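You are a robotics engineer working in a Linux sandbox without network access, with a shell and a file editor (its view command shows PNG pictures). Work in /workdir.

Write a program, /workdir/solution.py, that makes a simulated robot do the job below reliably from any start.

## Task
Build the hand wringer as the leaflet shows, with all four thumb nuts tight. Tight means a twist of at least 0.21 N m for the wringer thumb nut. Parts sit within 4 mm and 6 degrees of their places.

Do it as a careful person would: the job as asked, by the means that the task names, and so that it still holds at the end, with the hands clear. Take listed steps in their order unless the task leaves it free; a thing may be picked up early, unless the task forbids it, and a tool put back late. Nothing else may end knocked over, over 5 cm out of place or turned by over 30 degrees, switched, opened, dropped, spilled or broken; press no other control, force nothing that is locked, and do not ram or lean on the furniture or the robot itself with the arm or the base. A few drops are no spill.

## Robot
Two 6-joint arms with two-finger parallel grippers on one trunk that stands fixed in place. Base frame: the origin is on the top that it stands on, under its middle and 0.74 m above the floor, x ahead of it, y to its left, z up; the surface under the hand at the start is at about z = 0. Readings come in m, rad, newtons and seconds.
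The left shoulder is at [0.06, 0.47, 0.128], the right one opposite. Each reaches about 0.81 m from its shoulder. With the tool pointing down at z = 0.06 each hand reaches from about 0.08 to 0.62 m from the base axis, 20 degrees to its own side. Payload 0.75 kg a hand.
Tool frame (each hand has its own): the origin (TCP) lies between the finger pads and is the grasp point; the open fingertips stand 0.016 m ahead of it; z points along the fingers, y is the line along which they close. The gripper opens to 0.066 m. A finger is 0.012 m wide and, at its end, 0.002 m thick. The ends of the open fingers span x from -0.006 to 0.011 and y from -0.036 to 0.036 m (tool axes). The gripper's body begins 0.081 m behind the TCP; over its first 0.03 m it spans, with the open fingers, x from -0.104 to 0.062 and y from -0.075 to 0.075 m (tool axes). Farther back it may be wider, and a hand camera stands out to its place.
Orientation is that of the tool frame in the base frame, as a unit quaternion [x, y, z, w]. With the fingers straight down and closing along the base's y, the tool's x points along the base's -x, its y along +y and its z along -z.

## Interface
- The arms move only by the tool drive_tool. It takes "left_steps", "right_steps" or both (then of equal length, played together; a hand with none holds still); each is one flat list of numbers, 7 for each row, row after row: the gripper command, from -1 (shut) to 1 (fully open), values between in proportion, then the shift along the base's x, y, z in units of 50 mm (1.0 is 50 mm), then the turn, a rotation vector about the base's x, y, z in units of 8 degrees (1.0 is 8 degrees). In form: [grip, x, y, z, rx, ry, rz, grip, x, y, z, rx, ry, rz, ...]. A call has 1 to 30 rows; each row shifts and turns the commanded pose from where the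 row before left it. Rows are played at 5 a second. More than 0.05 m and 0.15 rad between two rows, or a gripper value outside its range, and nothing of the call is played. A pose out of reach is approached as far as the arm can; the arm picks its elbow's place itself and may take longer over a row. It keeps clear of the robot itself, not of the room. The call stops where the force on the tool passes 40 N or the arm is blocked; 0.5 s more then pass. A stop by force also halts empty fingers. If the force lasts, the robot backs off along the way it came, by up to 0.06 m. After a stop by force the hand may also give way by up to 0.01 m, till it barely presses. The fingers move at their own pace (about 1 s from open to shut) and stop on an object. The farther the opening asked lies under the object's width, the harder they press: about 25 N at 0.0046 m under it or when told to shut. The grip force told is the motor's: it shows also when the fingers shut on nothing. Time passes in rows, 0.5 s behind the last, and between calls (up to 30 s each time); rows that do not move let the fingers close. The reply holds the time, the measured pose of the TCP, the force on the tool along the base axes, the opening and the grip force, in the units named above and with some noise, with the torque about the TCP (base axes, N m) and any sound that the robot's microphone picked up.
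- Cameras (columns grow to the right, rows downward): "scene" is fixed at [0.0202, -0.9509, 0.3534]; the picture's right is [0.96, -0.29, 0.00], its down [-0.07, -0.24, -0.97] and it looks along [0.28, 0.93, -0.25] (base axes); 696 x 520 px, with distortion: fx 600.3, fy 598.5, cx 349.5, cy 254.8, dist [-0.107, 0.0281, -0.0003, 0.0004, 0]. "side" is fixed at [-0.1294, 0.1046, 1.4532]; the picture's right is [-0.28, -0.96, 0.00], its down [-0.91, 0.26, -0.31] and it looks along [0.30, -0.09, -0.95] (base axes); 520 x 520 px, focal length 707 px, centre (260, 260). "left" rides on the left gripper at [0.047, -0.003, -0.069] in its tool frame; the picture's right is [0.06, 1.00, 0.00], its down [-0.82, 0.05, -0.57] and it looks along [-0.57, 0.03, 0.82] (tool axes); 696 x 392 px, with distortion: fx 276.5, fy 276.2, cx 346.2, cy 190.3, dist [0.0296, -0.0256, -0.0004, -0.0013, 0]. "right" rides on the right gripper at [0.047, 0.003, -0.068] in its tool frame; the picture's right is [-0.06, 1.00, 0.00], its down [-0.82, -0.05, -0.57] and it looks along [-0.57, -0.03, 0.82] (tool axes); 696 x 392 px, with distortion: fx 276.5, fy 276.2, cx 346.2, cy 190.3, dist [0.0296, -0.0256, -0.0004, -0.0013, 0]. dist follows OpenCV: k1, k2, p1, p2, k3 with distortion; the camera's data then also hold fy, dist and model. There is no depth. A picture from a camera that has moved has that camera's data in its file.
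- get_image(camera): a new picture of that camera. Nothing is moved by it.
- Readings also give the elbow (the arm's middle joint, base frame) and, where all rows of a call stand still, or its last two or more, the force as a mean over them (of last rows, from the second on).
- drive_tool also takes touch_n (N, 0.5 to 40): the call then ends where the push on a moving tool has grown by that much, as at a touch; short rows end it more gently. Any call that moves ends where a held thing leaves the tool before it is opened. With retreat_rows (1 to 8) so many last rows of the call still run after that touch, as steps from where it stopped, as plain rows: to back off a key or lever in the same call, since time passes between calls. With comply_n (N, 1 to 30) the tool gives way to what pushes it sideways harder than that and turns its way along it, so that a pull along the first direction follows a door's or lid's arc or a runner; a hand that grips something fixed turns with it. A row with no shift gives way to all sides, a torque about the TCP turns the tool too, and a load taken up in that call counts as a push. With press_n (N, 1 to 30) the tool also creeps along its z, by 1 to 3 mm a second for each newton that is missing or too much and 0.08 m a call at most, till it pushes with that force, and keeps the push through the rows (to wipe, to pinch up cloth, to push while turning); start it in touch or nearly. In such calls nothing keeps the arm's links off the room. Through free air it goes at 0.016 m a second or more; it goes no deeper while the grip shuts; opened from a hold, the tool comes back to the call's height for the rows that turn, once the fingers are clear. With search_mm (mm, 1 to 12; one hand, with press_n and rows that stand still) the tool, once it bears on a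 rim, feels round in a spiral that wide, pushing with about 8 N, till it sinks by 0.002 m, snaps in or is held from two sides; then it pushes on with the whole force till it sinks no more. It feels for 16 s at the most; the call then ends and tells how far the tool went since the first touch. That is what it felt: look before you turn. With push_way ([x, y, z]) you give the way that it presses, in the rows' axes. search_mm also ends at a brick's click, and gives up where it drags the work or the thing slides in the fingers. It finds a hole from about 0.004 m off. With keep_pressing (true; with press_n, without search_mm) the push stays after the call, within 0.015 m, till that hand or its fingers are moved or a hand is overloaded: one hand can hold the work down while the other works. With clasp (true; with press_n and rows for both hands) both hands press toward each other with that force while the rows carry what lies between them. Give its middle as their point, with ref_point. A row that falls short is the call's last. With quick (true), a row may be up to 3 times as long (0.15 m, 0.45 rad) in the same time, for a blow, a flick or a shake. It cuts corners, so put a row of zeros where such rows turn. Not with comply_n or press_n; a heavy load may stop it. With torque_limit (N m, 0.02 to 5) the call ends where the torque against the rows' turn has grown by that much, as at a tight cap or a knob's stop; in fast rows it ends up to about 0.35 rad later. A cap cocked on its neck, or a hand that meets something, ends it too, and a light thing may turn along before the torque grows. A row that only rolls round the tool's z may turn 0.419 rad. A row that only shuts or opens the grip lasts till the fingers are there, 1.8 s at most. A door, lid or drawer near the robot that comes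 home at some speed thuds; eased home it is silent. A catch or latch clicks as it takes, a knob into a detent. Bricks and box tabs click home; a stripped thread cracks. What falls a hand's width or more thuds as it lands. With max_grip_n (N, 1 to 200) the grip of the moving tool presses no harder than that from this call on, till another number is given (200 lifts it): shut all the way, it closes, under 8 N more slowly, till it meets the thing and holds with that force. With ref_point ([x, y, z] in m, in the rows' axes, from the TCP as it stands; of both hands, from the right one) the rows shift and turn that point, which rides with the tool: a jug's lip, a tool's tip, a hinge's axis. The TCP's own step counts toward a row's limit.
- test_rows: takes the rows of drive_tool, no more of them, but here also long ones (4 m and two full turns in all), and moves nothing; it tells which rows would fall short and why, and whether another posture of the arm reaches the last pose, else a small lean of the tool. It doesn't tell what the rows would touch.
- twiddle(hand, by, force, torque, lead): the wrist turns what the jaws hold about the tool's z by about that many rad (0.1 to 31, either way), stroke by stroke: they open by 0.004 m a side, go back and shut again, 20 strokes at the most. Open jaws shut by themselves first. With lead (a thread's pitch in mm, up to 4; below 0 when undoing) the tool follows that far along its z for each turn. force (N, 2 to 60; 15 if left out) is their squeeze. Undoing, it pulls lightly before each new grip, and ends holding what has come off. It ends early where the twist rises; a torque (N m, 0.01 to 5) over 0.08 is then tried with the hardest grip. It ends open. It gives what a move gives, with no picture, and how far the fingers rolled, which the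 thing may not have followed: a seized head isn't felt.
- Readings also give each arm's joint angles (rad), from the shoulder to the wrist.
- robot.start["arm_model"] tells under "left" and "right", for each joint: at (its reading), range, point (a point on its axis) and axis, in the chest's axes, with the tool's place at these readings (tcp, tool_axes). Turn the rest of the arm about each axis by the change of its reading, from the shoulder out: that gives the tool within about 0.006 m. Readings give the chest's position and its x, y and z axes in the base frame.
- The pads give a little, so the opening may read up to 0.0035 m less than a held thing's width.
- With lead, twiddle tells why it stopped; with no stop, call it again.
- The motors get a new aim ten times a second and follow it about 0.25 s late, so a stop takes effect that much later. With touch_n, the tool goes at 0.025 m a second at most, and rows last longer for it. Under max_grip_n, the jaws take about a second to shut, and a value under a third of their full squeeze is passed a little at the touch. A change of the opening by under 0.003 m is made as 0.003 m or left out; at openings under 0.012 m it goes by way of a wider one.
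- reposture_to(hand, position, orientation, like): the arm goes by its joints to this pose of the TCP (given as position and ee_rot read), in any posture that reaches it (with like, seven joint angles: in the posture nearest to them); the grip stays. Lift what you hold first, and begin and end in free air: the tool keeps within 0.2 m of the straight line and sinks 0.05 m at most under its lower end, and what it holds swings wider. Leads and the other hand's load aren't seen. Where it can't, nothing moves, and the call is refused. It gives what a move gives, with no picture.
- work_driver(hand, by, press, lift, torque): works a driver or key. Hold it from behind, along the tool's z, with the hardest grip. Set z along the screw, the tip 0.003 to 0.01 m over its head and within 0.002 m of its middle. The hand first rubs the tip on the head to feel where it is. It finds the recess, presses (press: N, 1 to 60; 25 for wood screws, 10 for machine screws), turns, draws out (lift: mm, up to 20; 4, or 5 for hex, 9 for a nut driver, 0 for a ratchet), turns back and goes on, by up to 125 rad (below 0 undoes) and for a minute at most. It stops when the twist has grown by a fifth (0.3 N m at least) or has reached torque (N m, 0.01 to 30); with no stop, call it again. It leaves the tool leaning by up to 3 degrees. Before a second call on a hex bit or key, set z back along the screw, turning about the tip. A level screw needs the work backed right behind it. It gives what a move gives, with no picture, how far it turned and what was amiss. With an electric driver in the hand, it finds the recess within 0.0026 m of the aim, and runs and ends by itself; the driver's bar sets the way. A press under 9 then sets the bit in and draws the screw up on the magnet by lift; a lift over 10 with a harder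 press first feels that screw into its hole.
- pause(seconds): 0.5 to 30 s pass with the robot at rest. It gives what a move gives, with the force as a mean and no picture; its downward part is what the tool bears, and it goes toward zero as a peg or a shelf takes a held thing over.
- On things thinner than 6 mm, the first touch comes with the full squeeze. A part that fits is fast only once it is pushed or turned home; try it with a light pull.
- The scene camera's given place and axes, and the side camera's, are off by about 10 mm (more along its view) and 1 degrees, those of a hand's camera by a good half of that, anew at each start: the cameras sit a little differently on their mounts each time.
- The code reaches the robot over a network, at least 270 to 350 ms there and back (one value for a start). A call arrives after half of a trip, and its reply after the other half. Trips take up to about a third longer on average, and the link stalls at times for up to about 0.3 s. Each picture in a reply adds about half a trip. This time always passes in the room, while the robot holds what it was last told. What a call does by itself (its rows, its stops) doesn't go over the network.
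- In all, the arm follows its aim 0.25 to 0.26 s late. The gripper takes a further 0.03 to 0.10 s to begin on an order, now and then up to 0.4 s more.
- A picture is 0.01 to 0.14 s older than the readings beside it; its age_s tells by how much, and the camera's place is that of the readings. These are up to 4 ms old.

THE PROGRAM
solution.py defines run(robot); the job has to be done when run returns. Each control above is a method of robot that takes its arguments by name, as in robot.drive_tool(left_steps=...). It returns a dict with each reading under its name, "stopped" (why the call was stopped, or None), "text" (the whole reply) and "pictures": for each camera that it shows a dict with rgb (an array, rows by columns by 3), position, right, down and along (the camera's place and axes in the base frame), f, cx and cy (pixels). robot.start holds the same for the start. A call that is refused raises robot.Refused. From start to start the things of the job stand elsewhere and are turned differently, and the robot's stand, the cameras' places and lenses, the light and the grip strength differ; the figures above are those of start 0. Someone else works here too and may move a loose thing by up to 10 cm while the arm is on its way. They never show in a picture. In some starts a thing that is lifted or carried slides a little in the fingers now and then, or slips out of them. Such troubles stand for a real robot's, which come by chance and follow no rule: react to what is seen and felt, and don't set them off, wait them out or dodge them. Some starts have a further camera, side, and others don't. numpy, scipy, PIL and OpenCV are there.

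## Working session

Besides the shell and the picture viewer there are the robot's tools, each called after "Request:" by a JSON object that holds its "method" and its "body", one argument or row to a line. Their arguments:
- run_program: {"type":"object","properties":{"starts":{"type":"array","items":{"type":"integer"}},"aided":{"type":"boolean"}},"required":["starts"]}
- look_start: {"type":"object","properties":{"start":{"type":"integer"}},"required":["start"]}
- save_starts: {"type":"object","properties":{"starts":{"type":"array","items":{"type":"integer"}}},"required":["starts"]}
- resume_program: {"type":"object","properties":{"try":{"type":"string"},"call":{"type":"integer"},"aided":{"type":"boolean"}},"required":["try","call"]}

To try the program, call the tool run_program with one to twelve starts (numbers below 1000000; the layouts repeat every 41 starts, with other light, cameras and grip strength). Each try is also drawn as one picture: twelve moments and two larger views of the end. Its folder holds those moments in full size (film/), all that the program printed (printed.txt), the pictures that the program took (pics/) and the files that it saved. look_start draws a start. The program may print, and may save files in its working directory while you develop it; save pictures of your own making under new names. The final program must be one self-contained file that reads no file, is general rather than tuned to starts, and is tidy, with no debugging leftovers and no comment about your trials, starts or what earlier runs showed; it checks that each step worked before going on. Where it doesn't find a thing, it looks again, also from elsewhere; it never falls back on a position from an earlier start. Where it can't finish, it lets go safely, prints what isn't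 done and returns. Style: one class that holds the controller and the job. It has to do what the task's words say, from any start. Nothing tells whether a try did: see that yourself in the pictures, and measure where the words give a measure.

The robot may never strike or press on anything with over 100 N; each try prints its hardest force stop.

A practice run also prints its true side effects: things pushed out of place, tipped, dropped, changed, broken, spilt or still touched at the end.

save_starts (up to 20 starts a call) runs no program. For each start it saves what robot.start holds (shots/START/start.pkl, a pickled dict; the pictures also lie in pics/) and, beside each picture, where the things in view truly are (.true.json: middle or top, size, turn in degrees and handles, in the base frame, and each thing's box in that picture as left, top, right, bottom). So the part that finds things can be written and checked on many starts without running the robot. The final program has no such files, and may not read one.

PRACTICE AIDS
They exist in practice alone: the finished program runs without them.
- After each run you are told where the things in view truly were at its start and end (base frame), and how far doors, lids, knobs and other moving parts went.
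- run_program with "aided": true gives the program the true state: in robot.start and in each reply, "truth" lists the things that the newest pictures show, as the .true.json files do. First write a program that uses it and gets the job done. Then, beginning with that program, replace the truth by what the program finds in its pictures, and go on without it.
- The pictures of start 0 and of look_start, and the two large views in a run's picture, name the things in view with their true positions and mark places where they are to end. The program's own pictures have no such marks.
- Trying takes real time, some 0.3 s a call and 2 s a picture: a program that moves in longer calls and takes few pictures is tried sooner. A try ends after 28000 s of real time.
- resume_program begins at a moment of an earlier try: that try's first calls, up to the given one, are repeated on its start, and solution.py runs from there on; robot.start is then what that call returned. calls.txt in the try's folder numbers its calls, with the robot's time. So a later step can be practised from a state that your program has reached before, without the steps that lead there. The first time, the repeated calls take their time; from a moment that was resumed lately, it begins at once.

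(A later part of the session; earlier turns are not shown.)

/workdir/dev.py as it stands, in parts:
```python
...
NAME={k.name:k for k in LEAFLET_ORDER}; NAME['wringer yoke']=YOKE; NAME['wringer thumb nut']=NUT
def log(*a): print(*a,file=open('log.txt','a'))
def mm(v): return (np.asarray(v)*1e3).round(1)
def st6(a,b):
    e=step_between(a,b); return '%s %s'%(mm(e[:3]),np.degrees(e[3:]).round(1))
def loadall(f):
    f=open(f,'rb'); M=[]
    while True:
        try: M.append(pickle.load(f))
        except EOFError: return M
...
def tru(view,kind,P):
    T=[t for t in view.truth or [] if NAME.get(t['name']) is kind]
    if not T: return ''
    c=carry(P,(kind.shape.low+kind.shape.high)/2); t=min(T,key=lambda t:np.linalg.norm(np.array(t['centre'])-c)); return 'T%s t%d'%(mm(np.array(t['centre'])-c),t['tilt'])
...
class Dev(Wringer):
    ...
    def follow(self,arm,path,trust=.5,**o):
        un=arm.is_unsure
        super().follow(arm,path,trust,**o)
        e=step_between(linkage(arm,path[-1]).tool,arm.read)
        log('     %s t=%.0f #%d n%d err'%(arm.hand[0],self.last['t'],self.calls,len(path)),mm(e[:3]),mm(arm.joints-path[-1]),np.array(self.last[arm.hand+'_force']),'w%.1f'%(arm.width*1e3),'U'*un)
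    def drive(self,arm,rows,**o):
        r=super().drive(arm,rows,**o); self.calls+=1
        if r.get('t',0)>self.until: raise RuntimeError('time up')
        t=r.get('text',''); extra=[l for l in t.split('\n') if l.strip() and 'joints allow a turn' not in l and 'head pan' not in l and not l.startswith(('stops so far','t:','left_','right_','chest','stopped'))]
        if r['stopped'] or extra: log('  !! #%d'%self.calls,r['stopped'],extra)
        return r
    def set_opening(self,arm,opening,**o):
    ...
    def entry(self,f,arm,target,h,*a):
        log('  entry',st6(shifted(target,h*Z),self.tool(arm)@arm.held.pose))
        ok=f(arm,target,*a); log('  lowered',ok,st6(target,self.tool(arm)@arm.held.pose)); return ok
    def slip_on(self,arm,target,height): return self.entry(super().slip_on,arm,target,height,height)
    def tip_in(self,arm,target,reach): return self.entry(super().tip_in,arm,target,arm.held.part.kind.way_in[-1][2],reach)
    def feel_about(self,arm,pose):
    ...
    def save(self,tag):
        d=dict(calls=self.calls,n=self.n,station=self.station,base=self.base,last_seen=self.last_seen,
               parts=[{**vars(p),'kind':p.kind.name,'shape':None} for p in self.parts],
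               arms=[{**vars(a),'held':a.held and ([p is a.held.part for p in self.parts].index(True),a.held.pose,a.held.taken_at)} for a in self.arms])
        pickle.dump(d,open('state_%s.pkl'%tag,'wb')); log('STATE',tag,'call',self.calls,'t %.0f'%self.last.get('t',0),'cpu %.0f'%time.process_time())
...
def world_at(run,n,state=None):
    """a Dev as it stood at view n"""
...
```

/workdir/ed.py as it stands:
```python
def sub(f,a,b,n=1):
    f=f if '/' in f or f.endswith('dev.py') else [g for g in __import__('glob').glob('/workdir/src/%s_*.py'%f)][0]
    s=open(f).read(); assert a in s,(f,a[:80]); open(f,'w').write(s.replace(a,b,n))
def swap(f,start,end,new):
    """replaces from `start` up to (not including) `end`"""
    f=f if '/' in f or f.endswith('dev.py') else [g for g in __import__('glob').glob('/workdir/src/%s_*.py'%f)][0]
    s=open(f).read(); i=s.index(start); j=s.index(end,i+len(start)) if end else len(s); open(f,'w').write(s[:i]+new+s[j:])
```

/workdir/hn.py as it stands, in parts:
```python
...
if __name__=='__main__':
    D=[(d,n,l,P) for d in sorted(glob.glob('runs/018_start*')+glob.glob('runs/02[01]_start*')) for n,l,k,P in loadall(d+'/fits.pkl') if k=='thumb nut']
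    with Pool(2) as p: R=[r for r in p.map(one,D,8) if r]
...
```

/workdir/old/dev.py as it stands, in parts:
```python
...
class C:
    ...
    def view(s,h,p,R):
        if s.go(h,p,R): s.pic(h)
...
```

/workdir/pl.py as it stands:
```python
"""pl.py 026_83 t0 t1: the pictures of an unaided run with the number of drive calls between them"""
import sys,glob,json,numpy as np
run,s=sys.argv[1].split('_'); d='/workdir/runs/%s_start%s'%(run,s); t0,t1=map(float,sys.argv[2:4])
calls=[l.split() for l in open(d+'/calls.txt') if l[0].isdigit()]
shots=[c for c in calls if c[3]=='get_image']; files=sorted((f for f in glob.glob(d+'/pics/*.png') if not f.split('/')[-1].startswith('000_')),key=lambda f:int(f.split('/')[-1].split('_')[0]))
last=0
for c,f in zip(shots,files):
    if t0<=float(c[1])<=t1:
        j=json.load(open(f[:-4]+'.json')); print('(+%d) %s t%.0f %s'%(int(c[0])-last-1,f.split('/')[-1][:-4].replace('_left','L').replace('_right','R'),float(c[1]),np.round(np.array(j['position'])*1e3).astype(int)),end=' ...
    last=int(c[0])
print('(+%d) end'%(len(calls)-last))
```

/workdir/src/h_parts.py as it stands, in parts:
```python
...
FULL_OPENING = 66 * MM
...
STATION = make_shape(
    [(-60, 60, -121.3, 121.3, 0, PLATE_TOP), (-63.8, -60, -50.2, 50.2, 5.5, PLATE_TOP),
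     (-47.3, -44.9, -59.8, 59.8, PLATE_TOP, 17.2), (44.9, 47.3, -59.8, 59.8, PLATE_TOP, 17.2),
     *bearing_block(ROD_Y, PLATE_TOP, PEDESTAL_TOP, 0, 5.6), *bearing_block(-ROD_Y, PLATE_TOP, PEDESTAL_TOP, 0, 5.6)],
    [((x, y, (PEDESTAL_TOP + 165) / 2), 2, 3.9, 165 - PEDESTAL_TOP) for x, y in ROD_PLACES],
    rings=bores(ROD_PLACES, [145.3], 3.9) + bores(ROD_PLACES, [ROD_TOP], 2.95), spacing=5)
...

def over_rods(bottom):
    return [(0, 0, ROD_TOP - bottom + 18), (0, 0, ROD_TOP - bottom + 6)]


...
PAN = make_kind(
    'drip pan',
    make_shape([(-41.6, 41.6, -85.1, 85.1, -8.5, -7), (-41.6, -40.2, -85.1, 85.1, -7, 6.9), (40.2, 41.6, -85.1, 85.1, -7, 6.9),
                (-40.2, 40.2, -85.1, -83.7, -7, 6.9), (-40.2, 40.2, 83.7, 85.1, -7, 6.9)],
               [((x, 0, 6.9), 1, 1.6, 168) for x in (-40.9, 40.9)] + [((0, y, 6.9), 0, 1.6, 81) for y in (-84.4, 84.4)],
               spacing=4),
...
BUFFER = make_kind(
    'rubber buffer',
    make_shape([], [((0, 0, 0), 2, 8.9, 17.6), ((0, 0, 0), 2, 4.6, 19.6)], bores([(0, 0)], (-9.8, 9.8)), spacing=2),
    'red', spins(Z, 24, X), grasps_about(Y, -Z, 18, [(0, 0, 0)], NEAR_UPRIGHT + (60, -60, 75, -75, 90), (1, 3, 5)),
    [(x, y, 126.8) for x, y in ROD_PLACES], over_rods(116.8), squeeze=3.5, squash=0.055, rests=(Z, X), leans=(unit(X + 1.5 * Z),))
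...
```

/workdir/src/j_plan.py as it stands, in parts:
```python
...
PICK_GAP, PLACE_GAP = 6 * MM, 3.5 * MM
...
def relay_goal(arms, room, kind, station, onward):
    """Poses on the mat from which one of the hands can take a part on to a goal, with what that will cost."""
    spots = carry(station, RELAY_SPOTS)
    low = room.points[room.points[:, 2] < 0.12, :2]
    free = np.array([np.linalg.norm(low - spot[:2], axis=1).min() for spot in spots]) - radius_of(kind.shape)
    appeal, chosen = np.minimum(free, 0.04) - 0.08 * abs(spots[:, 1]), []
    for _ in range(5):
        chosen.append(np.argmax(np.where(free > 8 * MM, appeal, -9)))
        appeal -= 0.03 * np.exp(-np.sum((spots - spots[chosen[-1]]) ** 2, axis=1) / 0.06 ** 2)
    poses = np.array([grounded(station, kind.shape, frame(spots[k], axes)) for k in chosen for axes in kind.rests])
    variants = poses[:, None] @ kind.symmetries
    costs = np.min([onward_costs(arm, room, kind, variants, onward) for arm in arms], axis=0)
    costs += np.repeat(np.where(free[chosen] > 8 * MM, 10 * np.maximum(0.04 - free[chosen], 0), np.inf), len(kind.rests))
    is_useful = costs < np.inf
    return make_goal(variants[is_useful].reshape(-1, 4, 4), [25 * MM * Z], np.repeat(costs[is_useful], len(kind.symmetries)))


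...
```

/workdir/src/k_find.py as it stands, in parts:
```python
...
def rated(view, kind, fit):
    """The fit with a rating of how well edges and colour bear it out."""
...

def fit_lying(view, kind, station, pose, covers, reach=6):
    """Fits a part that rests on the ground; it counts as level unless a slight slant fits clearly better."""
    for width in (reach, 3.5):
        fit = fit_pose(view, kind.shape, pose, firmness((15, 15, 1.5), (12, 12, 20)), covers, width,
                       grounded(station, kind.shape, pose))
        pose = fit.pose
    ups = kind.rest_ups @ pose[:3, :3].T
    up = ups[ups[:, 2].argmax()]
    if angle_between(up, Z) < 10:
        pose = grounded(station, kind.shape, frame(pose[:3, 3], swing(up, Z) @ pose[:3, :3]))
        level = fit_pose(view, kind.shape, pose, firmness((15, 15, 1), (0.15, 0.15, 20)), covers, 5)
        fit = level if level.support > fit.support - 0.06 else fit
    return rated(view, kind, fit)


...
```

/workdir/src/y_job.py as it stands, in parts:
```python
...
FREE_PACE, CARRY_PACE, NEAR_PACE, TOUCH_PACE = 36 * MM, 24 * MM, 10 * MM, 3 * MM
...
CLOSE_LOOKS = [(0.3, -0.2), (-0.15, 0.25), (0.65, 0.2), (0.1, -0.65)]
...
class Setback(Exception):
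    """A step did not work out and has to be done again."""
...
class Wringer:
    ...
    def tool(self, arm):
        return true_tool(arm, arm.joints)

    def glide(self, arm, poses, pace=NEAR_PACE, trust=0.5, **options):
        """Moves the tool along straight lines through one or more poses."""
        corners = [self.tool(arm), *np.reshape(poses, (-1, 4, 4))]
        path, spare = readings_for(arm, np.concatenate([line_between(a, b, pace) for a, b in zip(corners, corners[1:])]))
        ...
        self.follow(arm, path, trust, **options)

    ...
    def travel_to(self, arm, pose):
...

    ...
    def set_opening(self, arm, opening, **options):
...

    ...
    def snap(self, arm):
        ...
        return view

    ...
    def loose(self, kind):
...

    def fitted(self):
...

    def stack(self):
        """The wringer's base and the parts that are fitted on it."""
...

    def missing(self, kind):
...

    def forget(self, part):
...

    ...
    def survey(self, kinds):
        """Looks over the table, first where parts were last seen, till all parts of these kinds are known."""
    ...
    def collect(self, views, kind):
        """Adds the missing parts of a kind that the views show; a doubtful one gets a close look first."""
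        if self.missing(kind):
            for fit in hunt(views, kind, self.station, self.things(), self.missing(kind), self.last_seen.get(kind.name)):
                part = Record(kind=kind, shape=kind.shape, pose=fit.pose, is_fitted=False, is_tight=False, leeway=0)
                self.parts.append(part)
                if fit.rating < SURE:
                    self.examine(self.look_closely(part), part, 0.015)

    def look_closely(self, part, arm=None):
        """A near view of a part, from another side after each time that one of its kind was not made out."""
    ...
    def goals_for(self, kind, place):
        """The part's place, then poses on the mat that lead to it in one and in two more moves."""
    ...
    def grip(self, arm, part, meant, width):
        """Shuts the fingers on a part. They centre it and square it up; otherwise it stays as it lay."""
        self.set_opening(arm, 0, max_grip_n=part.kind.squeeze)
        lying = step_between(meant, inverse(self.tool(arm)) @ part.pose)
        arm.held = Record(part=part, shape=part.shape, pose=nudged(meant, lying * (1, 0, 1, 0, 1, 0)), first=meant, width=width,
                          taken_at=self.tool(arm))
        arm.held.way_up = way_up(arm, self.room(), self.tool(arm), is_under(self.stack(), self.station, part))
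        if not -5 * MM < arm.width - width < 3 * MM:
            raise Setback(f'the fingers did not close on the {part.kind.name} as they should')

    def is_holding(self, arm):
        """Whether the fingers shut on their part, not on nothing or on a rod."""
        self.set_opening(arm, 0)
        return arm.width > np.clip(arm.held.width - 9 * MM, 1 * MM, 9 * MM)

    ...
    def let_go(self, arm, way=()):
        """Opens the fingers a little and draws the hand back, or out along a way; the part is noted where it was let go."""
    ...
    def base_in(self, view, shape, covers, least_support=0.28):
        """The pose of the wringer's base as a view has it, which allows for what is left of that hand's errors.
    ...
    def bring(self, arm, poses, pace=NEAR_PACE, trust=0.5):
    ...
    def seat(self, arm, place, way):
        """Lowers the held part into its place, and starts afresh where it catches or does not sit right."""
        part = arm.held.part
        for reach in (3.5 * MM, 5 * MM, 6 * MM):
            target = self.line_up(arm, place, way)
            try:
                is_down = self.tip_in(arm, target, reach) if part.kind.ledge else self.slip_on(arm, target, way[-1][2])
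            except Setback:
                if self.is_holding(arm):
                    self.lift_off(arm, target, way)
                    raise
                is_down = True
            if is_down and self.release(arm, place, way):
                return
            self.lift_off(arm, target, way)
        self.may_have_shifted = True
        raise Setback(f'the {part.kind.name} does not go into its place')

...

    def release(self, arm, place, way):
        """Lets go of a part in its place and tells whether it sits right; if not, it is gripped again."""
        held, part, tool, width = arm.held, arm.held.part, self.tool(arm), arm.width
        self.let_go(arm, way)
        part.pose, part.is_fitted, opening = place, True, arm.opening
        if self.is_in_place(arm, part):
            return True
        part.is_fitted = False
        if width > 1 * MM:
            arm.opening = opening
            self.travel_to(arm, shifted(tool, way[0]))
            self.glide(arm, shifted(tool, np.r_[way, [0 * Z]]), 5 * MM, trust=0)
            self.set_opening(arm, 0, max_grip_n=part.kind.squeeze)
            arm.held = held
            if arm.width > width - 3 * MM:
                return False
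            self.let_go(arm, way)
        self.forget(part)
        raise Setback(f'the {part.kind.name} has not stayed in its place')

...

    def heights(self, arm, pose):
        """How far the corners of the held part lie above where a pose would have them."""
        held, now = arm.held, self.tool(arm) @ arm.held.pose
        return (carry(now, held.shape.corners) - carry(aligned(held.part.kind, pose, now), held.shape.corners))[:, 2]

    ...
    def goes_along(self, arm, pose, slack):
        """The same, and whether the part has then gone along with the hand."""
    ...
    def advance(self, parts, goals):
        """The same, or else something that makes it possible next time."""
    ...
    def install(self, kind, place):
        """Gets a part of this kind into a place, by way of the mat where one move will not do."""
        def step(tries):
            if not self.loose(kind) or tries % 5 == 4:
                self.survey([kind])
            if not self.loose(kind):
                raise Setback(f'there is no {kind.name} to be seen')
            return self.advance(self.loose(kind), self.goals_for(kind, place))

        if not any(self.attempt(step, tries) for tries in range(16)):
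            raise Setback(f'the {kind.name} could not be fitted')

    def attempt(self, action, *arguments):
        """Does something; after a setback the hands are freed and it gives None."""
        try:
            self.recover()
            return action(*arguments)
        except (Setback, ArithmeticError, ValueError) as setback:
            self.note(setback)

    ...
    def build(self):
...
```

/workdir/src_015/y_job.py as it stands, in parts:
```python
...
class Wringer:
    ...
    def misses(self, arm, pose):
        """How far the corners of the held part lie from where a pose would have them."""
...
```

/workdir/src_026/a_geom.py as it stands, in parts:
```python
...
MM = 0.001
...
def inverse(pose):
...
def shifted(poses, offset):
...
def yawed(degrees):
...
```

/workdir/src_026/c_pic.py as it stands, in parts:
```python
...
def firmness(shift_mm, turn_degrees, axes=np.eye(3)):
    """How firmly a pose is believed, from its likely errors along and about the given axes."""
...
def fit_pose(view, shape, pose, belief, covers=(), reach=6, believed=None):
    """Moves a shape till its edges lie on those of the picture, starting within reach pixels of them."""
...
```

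```bash
cd /workdir && grep -n -B8 -A3 "!!.*force on the tool" runs/021_start33/log.txt runs/018_start14/log.txt | cut -c19-210 | head -60; for s in 76 83; do echo; echo $s; python pl.py 026_$s 1300 5000 | fold -w 220; done
```

```text
og.txt-907-     l t=1865 #652 n5 err [0.3 0.4 0.5] [ -1.3   0.   -5.   14.7   3.7 -16. ] [ 0.7 -1.4  3.3] w34.9 
og.txt-908-     l t=1867 #653 n6 err [-0.7  0.  -0.5] [-0.3 -1.9  6.2 -8.1 -4.7  9.1] [ 0.9 -1.2  2.8] w34.9 
og.txt-909-     l t=1871 #654 n7 err [-0.4 -0.  -0.9] [ 1.5 -4.3 14.2 -6.1 -8.3  6. ] [-11.3   5.6  -0.3] w26.5 
og.txt-910-     l t=1874 #655 n9 err [ 1.8 -0.5 -2.9] [  3.1   6.9   5.1 -24.8 -10.4  24.4] [ 4.3 -1.3  4.8] w35.3 
og.txt-911-  WIND n8 lim 0.20 False ang -0 f0 [0.04, 0.14, -0.05]
og.txt-912-     l t=1879 #656 n7 err [-1.4 -1.  -2.3] [-3.9 -3.5 12.3  4.3 -8.6  7.7] [-10.1   4.2  -3.3] w26.7 
og.txt-913-     l t=1883 #657 n9 err [ 1.1 -0.5 -2.9] [-0.2  7.3 -2.   0.  -2.7 -1. ] [3.8 0.2 3.5] w34.7 
og.txt-914-  WIND n8 lim 0.20 False ang -0 f0 [-0.05, 0.11, -0.18]
og.txt:915:  !! #658 stopped in row 1 (left hand): the force on the tool passed its limit at 40 N (the readings are from after the stop); the commanded pose is now the measured one []
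og.txt-916-     l open 35.0 -> w34.0 f0.1
og.txt-917-     l t=1887 #660 n4 err [-0.4  0.6  5.3] [ 1.7 -8.4 -2.1 -2.7  3.4 -4.2] [ 0.8 -0.4 -4.3] w34.0 U
og.txt-918- SETBACK the left arm was stopped: stopped in row 1 (left hand): the force on the tool passed its limit at 40 N (the readings are from after the stop); the commanded pose is now the

og.txt-962-     view 141 crept [0.1 0.2 0.3]
og.txt-963-     r t=1929 #669 n7 err [ 0.2 -0.5  1.3] [-1.4 -4.8  3.9  1.4 -3.3  1.3] [ 8.6 10.6  3.4] w34.7 
og.txt-964-     r t=1932 #670 n5 err [ 0.5 -1.3  0.3] [-1.  -0.5  0.1 -3.7  2.8  0.5] [ 9.9 10.5  3.9] w34.7 
og.txt-965-     r t=1934 #671 n6 err [-0.2  0.3 -0. ] [-0.2  0.4 -0.7  2.2 -0.  -2.2] [10.3 10.9  3.6] w34.7 
og.txt-966-     r t=1936 #672 n6 err [ 0.   0.6 -0. ] [-0.2  0.1 -0.   2.2 -2.3 -1.4] [ 9.  11.5  3.2] w34.7 
og.txt-967-     r t=1941 #673 n11 err [ 1.2 -0.2 -0. ] [  0.2  -6.3  11.   -5.6 -15.   -1.5] [11.6 13.4  2.9] w26.4 
og.txt-968-     r t=1944 #674 n12 err [  6.9 -17.8  -2.6] [-28.2  -4.3  16.1 -13.7  27.1   2.1] [ 3.2 -4.7  1.8] w34.0 
og.txt-969-  WIND n12 lim 0.20 False ang 2 f0 [-0.33, 0.27, -0.3]
og.txt:970:  !! #675 stopped in row 4 (right hand): the force on the tool passed its limit at 40 N (the readings are from after the stop); the commanded pose is now the measured one ['stops so
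og.txt-971-  !! #676 None ['stops so far: 1, the hardest at 40 N']
og.txt-972-     r open 35.0 -> w34.7 f0.0
og.txt-973-  !! #677 None ['stops so far: 1, the hardest at 40 N']

og.txt-1239-     r t=2286 #797 n5 err [-0.7  0.4  0.1] [ 2.7  1.2 -2.3 -3.   3.   1.8] [10.1 11.5  3.2] w35.6 
og.txt-1240-  !! #798 None ['stops so far: 1, the hardest at 40 N']
og.txt-1241-     r t=2288 #798 n6 err [-0.2  0.9 -0.1] [ 2.5  2.3 -3.3 -2.9  1.   1.4] [ 8.3 11.1  3. ] w35.6 
og.txt-1242-  !! #799 None ['stops so far: 1, the hardest at 40 N']
og.txt-1243-     r t=2294 #799 n22 err [ 2.5 -0.8 -0.3] [ -4.7  -4.3   8.5   0.  -14.4  -8.5] [8.5 8.7 0.1] w27.1 
og.txt-1244-  !! #800 None ['stops so far: 1, the hardest at 40 N']
og.txt-1245-     r t=2299 #800 n12 err [  7.4 -18.3  -2.6] [-29.9  -4.6  16.7 -13.3  26.3   8. ] [ 5.4 -1.4  3.4] w34.3 
og.txt-1246-  WIND n12 lim 0.33 False ang 2 f0 [-0.42, 0.25, -0.34]
og.txt:1247:  !! #801 stopped in row 4 (right hand): the force on the tool passed its limit at 40 N (the readings are from after the stop); the commanded pose is now the measured one ['stops s
og.txt-1248-  !! #802 None ['stops so far: 2, the hardest at 40 N']
og.txt-1249-     r open 35.0 -> w34.7 f0.1
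og.txt-1250-  !! #803 None ['stops so far: 2, the hardest at 40 N']

76
(+2) 608R t1300 [ 158 -296  145] (+1) 610R t1305 [ 151 -348  146] (+5) 616R t1316 [ 148 -349  130] (+1) 618R t1324 [390 -35 292] (+6) 626R t1337 [392 -43 262] (+1) 628R t1339 [391 -43 260] (+2) 631R t1344 [391 -44 289] (
+2) 634L t1353 [410 136 286] (+30) 667L t1508 [354 143 288] (+32) 702R t1673 [ 394 -105  247] (+38) 743R t1841 [ 351 -103  265] (+31) 776R t2009 [ 336 -102  238] (+18) 796R t2075 [454 -76 286] (+40) 838L t2187 [365 176 2
77] (+11) 850L t2215 [293 161 346] (+1) 852L t2221 [491 178 281] (+18) 872L t2289 [490 179 282] (+10) 883L t2314 [458 194 296] (+1) 885L t2318 [370 181 282] (+18) 905R t2382 [451 -76 283] (+8) 914R t2400 [456 -74 301] (+
1) 916R t2406 [ 339 -101  237] (+9) 926R t2424 [ 408 -125  253] (+2) 929L t2433 [374 179 279] (+9) 939L t2456 [358 149 284] (+2) end

83
(+31) 581L t1332 [352  92 286] (+31) 615R t1492 [ 397 -150  289] (+30) 648R t1646 [ 397 -147  266] (+31) 682R t1814 [ 463 -115  291] (+31) 715R t1910 [ 364 -128  282] (+19) 736L t1983 [359 119 275] (+8) 745L t2002 [454 1
04 287] (+10) 756L t2024 [293  79 350] (+1) 758L t2030 [458 119 280] (+12) 771L t2062 [296  81 347] (+1) 773L t2070 [362 120 276] (+21) 796R t2147 [ 366 -126  281] (+9) 806R t2172 [ 382 -146  294] (+1) 808R t2179 [ 467 -
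134  291] (+7) 817R t2193 [ 472 -129  307] (+2) 820L t2202 [365 120 277] (+10) 831L t2228 [354  87 288] (+1) 833L t2233 [462 122 281] (+26) 861L t2310 [460 121 280] (+7) 869L t2326 [458 121 292] (+2) end
```

```bash
cd /workdir && cat > /tmp/e30.py <<'E'
from ed import *
sub('k','''def fit_lying(''','''def fit_mounted(view, kind, poses, covers):
    """The best fit of a part on the wringer near one of some poses; None if edges and colour do not bear it out."""
    fit = max((rated(view, kind, fit_pose(view, kind.shape, pose, firmness((2, 2, 1.5), 1), covers, 5)) for pose in poses),
              key=lambda each: each.rating)
    is_seen = fit.share > 0.08 and fit.support > (0.33 if kind.is_large else 0.46)
    return fit if is_seen and fit.rating > (0.2 if kind is PAN else 0.38) else None


def fit_lying(''')
sub('h','''def over_rods(''','''def make_part(kind, pose):
    return Record(kind=kind, shape=kind.shape, pose=pose, is_fitted=False, is_tight=False, leeway=0)


def over_rods(''')
sub('y','part = Record(kind=kind, shape=kind.shape, pose=fit.pose, is_fitted=False, is_tight=False, leeway=0)','part = make_part(kind, fit.pose)')
sub('y','''                          taken_at=self.tool(arm))
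''','''                          least_width=np.clip(width - 9 * MM, 1 * MM, 9 * MM), taken_at=self.tool(arm))
''')
sub('y','return arm.width > np.clip(arm.held.width - 9 * MM, 1 * MM, 9 * MM)','return arm.width > arm.held.least_width')
sub('y','self.release(arm, place, way):','self.release(arm, place, target, way):')
swap('y','    def release(self','    def heights(','''    def release(self, arm, place, target, way):
        """Lets go of a part in its place and tells whether it sits right; if not, it is gripped again or counts as lost."""
        held, part = arm.held, arm.held.part
        holding_at = self.tool(arm) if arm.width > held.least_width else None
        try:
            self.let_go(arm, way)
            part.pose, part.is_fitted = place, True
            if not self.is_in_place(arm, part):
                self.take_back(arm, held, holding_at, target, way)
        except Setback:
            self.forget(part)
            raise
        return part.is_fitted

    def take_back(self, arm, held, tool, target, way):
        """Grips a part again that does not sit right: at the height where it is seen to hang, or else where it was held."""
        kind, offset = held.part.kind, self.offset_in(self.snap(arm), held.part, way[-1][2])
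        if offset is not None:
            held.pose, tool = held.first, shifted(target, offset[2] * Z) @ inverse(held.first)
        if tool is not None:
            held.part.is_fitted, arm.opening = False, min(held.width + 2 * PLACE_GAP, FULL_OPENING)
            self.travel_to(arm, shifted(tool, way[0]))
            self.glide(arm, shifted(tool, np.r_[way, [0 * Z]]), 5 * MM, trust=0)
            self.set_opening(arm, 0, max_grip_n=kind.squeeze)
            arm.held = held
            if self.is_holding(arm):
                return
            self.let_go(arm, way)
        raise Setback(f'the {kind.name} has not stayed in its place')

    def offset_in(self, view, part, highest=0):
        """How far from its place a view shows a part, which may have caught up to some height; None if it is not there."""
        view.pose = self.base @ inverse(self.base_in(view, STATION, self.fitted(), 0)) @ view.pose
        poses = shifted(part.pose, np.arange(0, highest + MM, 4 * MM)[:, None] * Z)
        fit = fit_mounted(view, part.kind, poses, [each for each in self.stack() if each is not part])
        return None if fit is None else (fit.pose - part.pose)[:3, 3]

    def shows_in_place(self, view, part):
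        offset = self.offset_in(view, part)
        return offset is not None and np.linalg.norm(offset) < 3.8 * MM

    def is_in_place(self, arm, part):
        """Looks whether a part that has been let go sits where it belongs, if need be from a second side."""
        return (not part.kind.is_large and self.shows_in_place(self.snap(arm), part)
                or self.shows_in_place(self.look_closely(part, arm), part))

    def has_slid_in(self, kind, place):
        """Looks whether a part that has gone missing has got into its place by itself."""
        part = make_part(kind, self.base @ place)
        part.is_fitted = self.shows_in_place(self.look_closely(part), part)
        if part.is_fitted:
            self.parts.append(part)
        return part.is_fitted

''')
swap('y','        def step(tries):','    def attempt(','''        def step(tries):
            if tries and self.missing(kind) and self.has_slid_in(kind, place):
                return True
            if not self.loose(kind) or tries % 5 == 4:
                self.survey([kind])
            if not self.loose(kind):
                self.misses[kind.name] += 1
                vain_searches.append(tries)
                raise Setback(f'there is no {kind.name} to be seen')
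            return self.advance(self.loose(kind), self.goals_for(kind, place))

        vain_searches = []
        if not any(self.attempt(step, tries) for tries in range(16) if len(vain_searches) < len(CLOSE_LOOKS)):
            raise Setback(f'the {kind.name} could not be fitted')

''')
sub('y','''        for _ in range(5):
            nuts.reverse()''','''        for _ in range(8):
            nuts.reverse()''')
E
PYTHONPATH=/workdir python /tmp/e30.py && grep -n "def shifted" -A6 src/a_geom.py && cat vis.py | head -30
```

```text
49:def shifted(poses, offset):
50-    return frame(poses[..., :3, 3] + offset, poses[..., :3, :3])
51-
52-
53-def backed_off(tools, distance):
54-    return shifted(tools, -distance * tools[..., :3, 2])
55-
import glob
for f in sorted(glob.glob('/workdir/src/[a-y]_*.py')): exec(compile(open(f).read(),f,'exec'))
import pickle,json
from tile import tile
np.set_printoptions(precision=3,suppress=True,linewidth=200)
def draw(view,items,scale=2,gamma=0.8,dim=False):
    im=(255*(view.rgb[...,::-1]/255)**gamma).astype(np.uint8)
    if dim: im[~view.usable]//=2; im[~view.usable,0]+=60
    im=cv2.resize(im,None,fx=scale,fy=scale,interpolation=cv2.INTER_CUBIC)
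    for px,col in items:
        for p in px:
            if abs(p).max()<5000: cv2.circle(im,tuple(int(v) for v in ((p+.5)*scale-.5)*16),12,col,-1,cv2.LINE_AA,4)
    return im
def around(v,shape,pose,scale=3,size=160,covers=(),text='',extra=(),dim=False):
    c=project(v,pose[:3,3]); im=draw(v,[(visible_edges(v,shape,pose,covers).pixels,(0,255,0)),*extra],scale,dim=dim)
    x,y=(np.clip(c-size/2,0,np.array(v.usable.shape[::-1])-size)*scale).astype(int); im=im[y:y+int(size*scale),x:x+int(size*scale)].copy()
    cv2.putText(im,text,(3,14),0,.45,(255,255,0),1); return im
def loadlog(run):
    L=pickle.load(open(glob.glob('/workdir/runs/%s/log.pkl'%run)[0],'rb')); out=[]; last=None
    for e in L:
        if e[0]=='move': last=e[4]
        if e[0]=='pic':
            v=make_view(e[2]['pictures'][e[1]]); v.hand=e[1]; v.read=e[3] if len(e)>3 and e[3] else last; out.append(v)
    return L[0][1],out
def toolpose(r,h): return frame(r[h+'_position'],Rotation.from_quat(r[h+'_ee_rot']).as_matrix())
S5=(1,2,3,4,7,13,18,19,24,25,29,33)
```

```bash
cd /workdir && cat > /tmp/e31.py <<'E'
from ed import *
sub('dev.py','''        if r['stopped'] or extra: log('  !! #%d'%self.calls,r['stopped'],extra)
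''','''        extra=[l for l in extra if 'stops so far' not in l]
        if r['stopped'] or extra: log('  !! #%d'%self.calls,r['stopped'],extra)
        if r['stopped'] and 'force on the tool' in r['stopped']:
            h=arm.hand; log('  FORCE',[f.name for f in traceback.extract_stack()[-8:-1]],len(rows),o,'F',r[h+'_force'],'T',r[h+'_torque'],'w',r[h+'_width'],'f',r[h+'_finger_force'],'q',r[h+'_joint angles'],'before',st6(self.was,arm.read),'cmd',st6(self.was,self.was_cmd))
            self.snap(arm)
''')
sub('dev.py','''        un=arm.is_unsure
''','''        un=arm.is_unsure; self.was=arm.read; self.was_cmd=arm.command
''')
sub('dev.py','''    def slip_on(self,arm,target,height): return self.entry(super().slip_on,arm,target,height,height)
''','''    provoke=False; provoked=()
    def slip_on(self,arm,target,height):
        k=sum(p.kind is BUFFER for p in self.fitted())
        if self.provoke and arm.held.part.kind is BUFFER and k not in self.provoked:
            over=shifted(target,height*Z)
            if not all(self.goes_along(arm,shifted(over,-d*MM*Z),s*MM) for d,s in ((16,7),(23,8))): return False
            self.provoked+=(k,); log('NOTE early')
            self.bring(arm,shifted(over,3*MM*yawed(100*k+self.calls*37)@X-25*MM*Z),TOUCH_PACE,trust=0)
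            self.bring(arm,shifted(over,3*MM*yawed(100*k+(self.calls-1)*37)@X-29*MM*Z),TOUCH_PACE,trust=0)
            return True
        return self.entry(super().slip_on,arm,target,height,height)
    def offset_in(self,view,part,highest=0):
        o=super().offset_in(view,part,highest)
        if highest: log('NOTE hangs',None if o is None else '%.0f'%(o[2]*1e3)); log('  HANG v%d'%view.n,None if o is None else mm(o),tru(view,part.kind,part.pose))
        return o
    def take_back(self,*a): super().take_back(*a); log('NOTE takenback')
    def has_slid_in(self,kind,place):
        ok=super().has_slid_in(kind,place); log('NOTE slidin',ok); log('  SLID v%d'%self.n,ok,tru(self.view,kind,self.base@place)); return ok
''')
E
PYTHONPATH=/workdir python /tmp/e31.py && cat > /tmp/sol_dev2.py <<'E'
import sys; sys.path.insert(0,'/workdir')
from dev import *
def run(robot):
    try:
        w=Dev(robot); w.until=3900; w.limit=10; w.provoke=True
        w.build(); w.save('end')
    except Exception: log(traceback.format_exc())
E
cat > /tmp/n14.py <<'E'
import sys; sys.path.insert(0,'/workdir')
from dev import *
import dev; dev.log=lambda *a:None
for run in ('025_64','025_70','025_73'):
    for n,label,name,pose in loadall('runs/'+run.replace('_','_start')+'/fits.pkl'):
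        kind=NAME.get(name)
        if not label.startswith('inplace') or kind is None: continue
        w,A,v=world_at(run,n); w.is_just_located=False
        me=min([p for p in w.fitted() if p.kind is kind],key=lambda p:np.linalg.norm(p.pose[:3,3]-pose[:3,3]))
        t=time.process_time(); a=w.shows_in_place(v,me); o=Wringer.offset_in(w,v,me,kind.way_in[-1][2])
        print(kind.name[:6],a,None if o is None else mm(o),'%.1fs'%(time.process_time()-t),end='; ')
    print()
E
python /tmp/n14.py; rm -f log.txt fits.pkl; python -m pyflakes <(cat src/[a-y]_*.py) 2>&1 | head
```

```text
drip p True [-0.2  0.2  2.1] 0.6s; drive  True [ 0.5 -1.5 -0.7] 0.4s; tall b True [ 0.2  0.  -0.1] 0.6s; tall b True [-0.2 -0.7  0.3] 0.4s; pressu True [ 0.8 -1.3 -0.3] 0.2s; short  True [ 0.5  0.5 -0.2] 0.3s; short  True [ 0.4 -0.9 -0.7] 0.4s; rubber True [-0.2  0.3  3.1] 0.3s; rubber True [-0.2  0.4  3.9] 0.3s; rubber True [-0.5  0.   0.5] 0.3s; rubber True [ 0.5  0.7 -0.3] 0.3s; yoke True [ 1.1 -1.  -0.5] 0.4s; thumb  True [ 0.5 -0.1  0.9] 0.2s; thumb  True [ 0.2  0.1 -0.4] 0.1s; thumb  True [-0.1 -0.1 -0.8] 0.2s; thumb  True [-0.6  0.3  3.8] 0.2s; thumb  True [-0.7 -0.6  0.1] 0.2s; thumb  True [-1.5 -0.3  0.2] 0.2s; thumb  True [-1.5  1.5  3.8] 0.2s; thumb  False None 0.2s; 
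drip p True [-0.7 -0.1  1. ] 0.6s; drive  True [ 1.2 -0.6  0.3] 0.3s; tall b True [-0.   0.1  0.9] 0.4s; tall b True [-1.  -0.6  2.4] 0.5s; pressu True [ 0.4 -1.4 -0. ] 0.3s; short  True [ 0.1 -0.2 -0.6] 0.3s; short  True [-0.8 -0.6  0.5] 0.3s; rubber True [-0.3 -0.5  3.6] 0.2s; rubber True [0.1 0.4 4.2] 0.3s; rubber True [ 0.  -0.5  0.6] 0.3s; rubber True [-0.1  0.3  0.2] 0.3s; yoke True [-0.1  1.3  0. ] 0.5s; thumb  True [ 0.1 -0.   0.4] 0.2s; thumb  True [-0.  -0.3  0.4] 0.2s; thumb  True [ 0.1 -0.1 -0.6] 0.2s; thumb  True [0.2 0.4 0.4] 0.2s; thumb  True [ 0.4 -0.6  2.3] 0.2s; thumb  True [-0.7  0.3  1.9] 0.2s; thumb  True [-0.5 -1.1  3.1] 0.2s; thumb  True [-0.2  0.1 -0.3] 0.2s; 
drip p True [ 0.9 -1.8  0.2] 0.4s; drive  True [ 0.9 -0.9 -0.7] 0.3s; tall b True [-0.   0.6  0.4] 0.4s; tall b True [-0.1 -0.2  0.1] 0.4s; pressu True [ 0.9 -0.   0.1] 0.3s; short  True [0.1 0.8 3.3] 0.3s; short  True [ 0.6 -0.2 -0.5] 0.3s; rubber True [0.3 0.5 3.9] 0.3s; rubber True [0.3 0.7 0.2] 0.3s; rubber True [0.1 0.  0.7] 0.3s; rubber True [ 0.6  0.  -0.2] 0.3s; yoke True [0.  0.4 0.1] 0.4s; thumb  True [-0.1 -0.4  1.2] 0.2s; thumb  True [-0.   0.   0.4] 0.1s; thumb  True [0.  0.2 0.4] 0.2s; thumb  True [0.3 0.3 0.1] 0.1s; thumb  True [-0.2  0.5  0.7] 0.2s; thumb  True [0.2 0.3 0. ] 0.1s; thumb  True [-0.3 -0.4  0.6] 0.2s; thumb  True [0.3 0.2 0. ] 0.2s; 
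python3.13: No module named pyflakes
```

```bash
cd /workdir && cp /tmp/sol_dev2.py solution.py && rm -rf src_027 && cp -r src src_027
```

```text
(no output)
```

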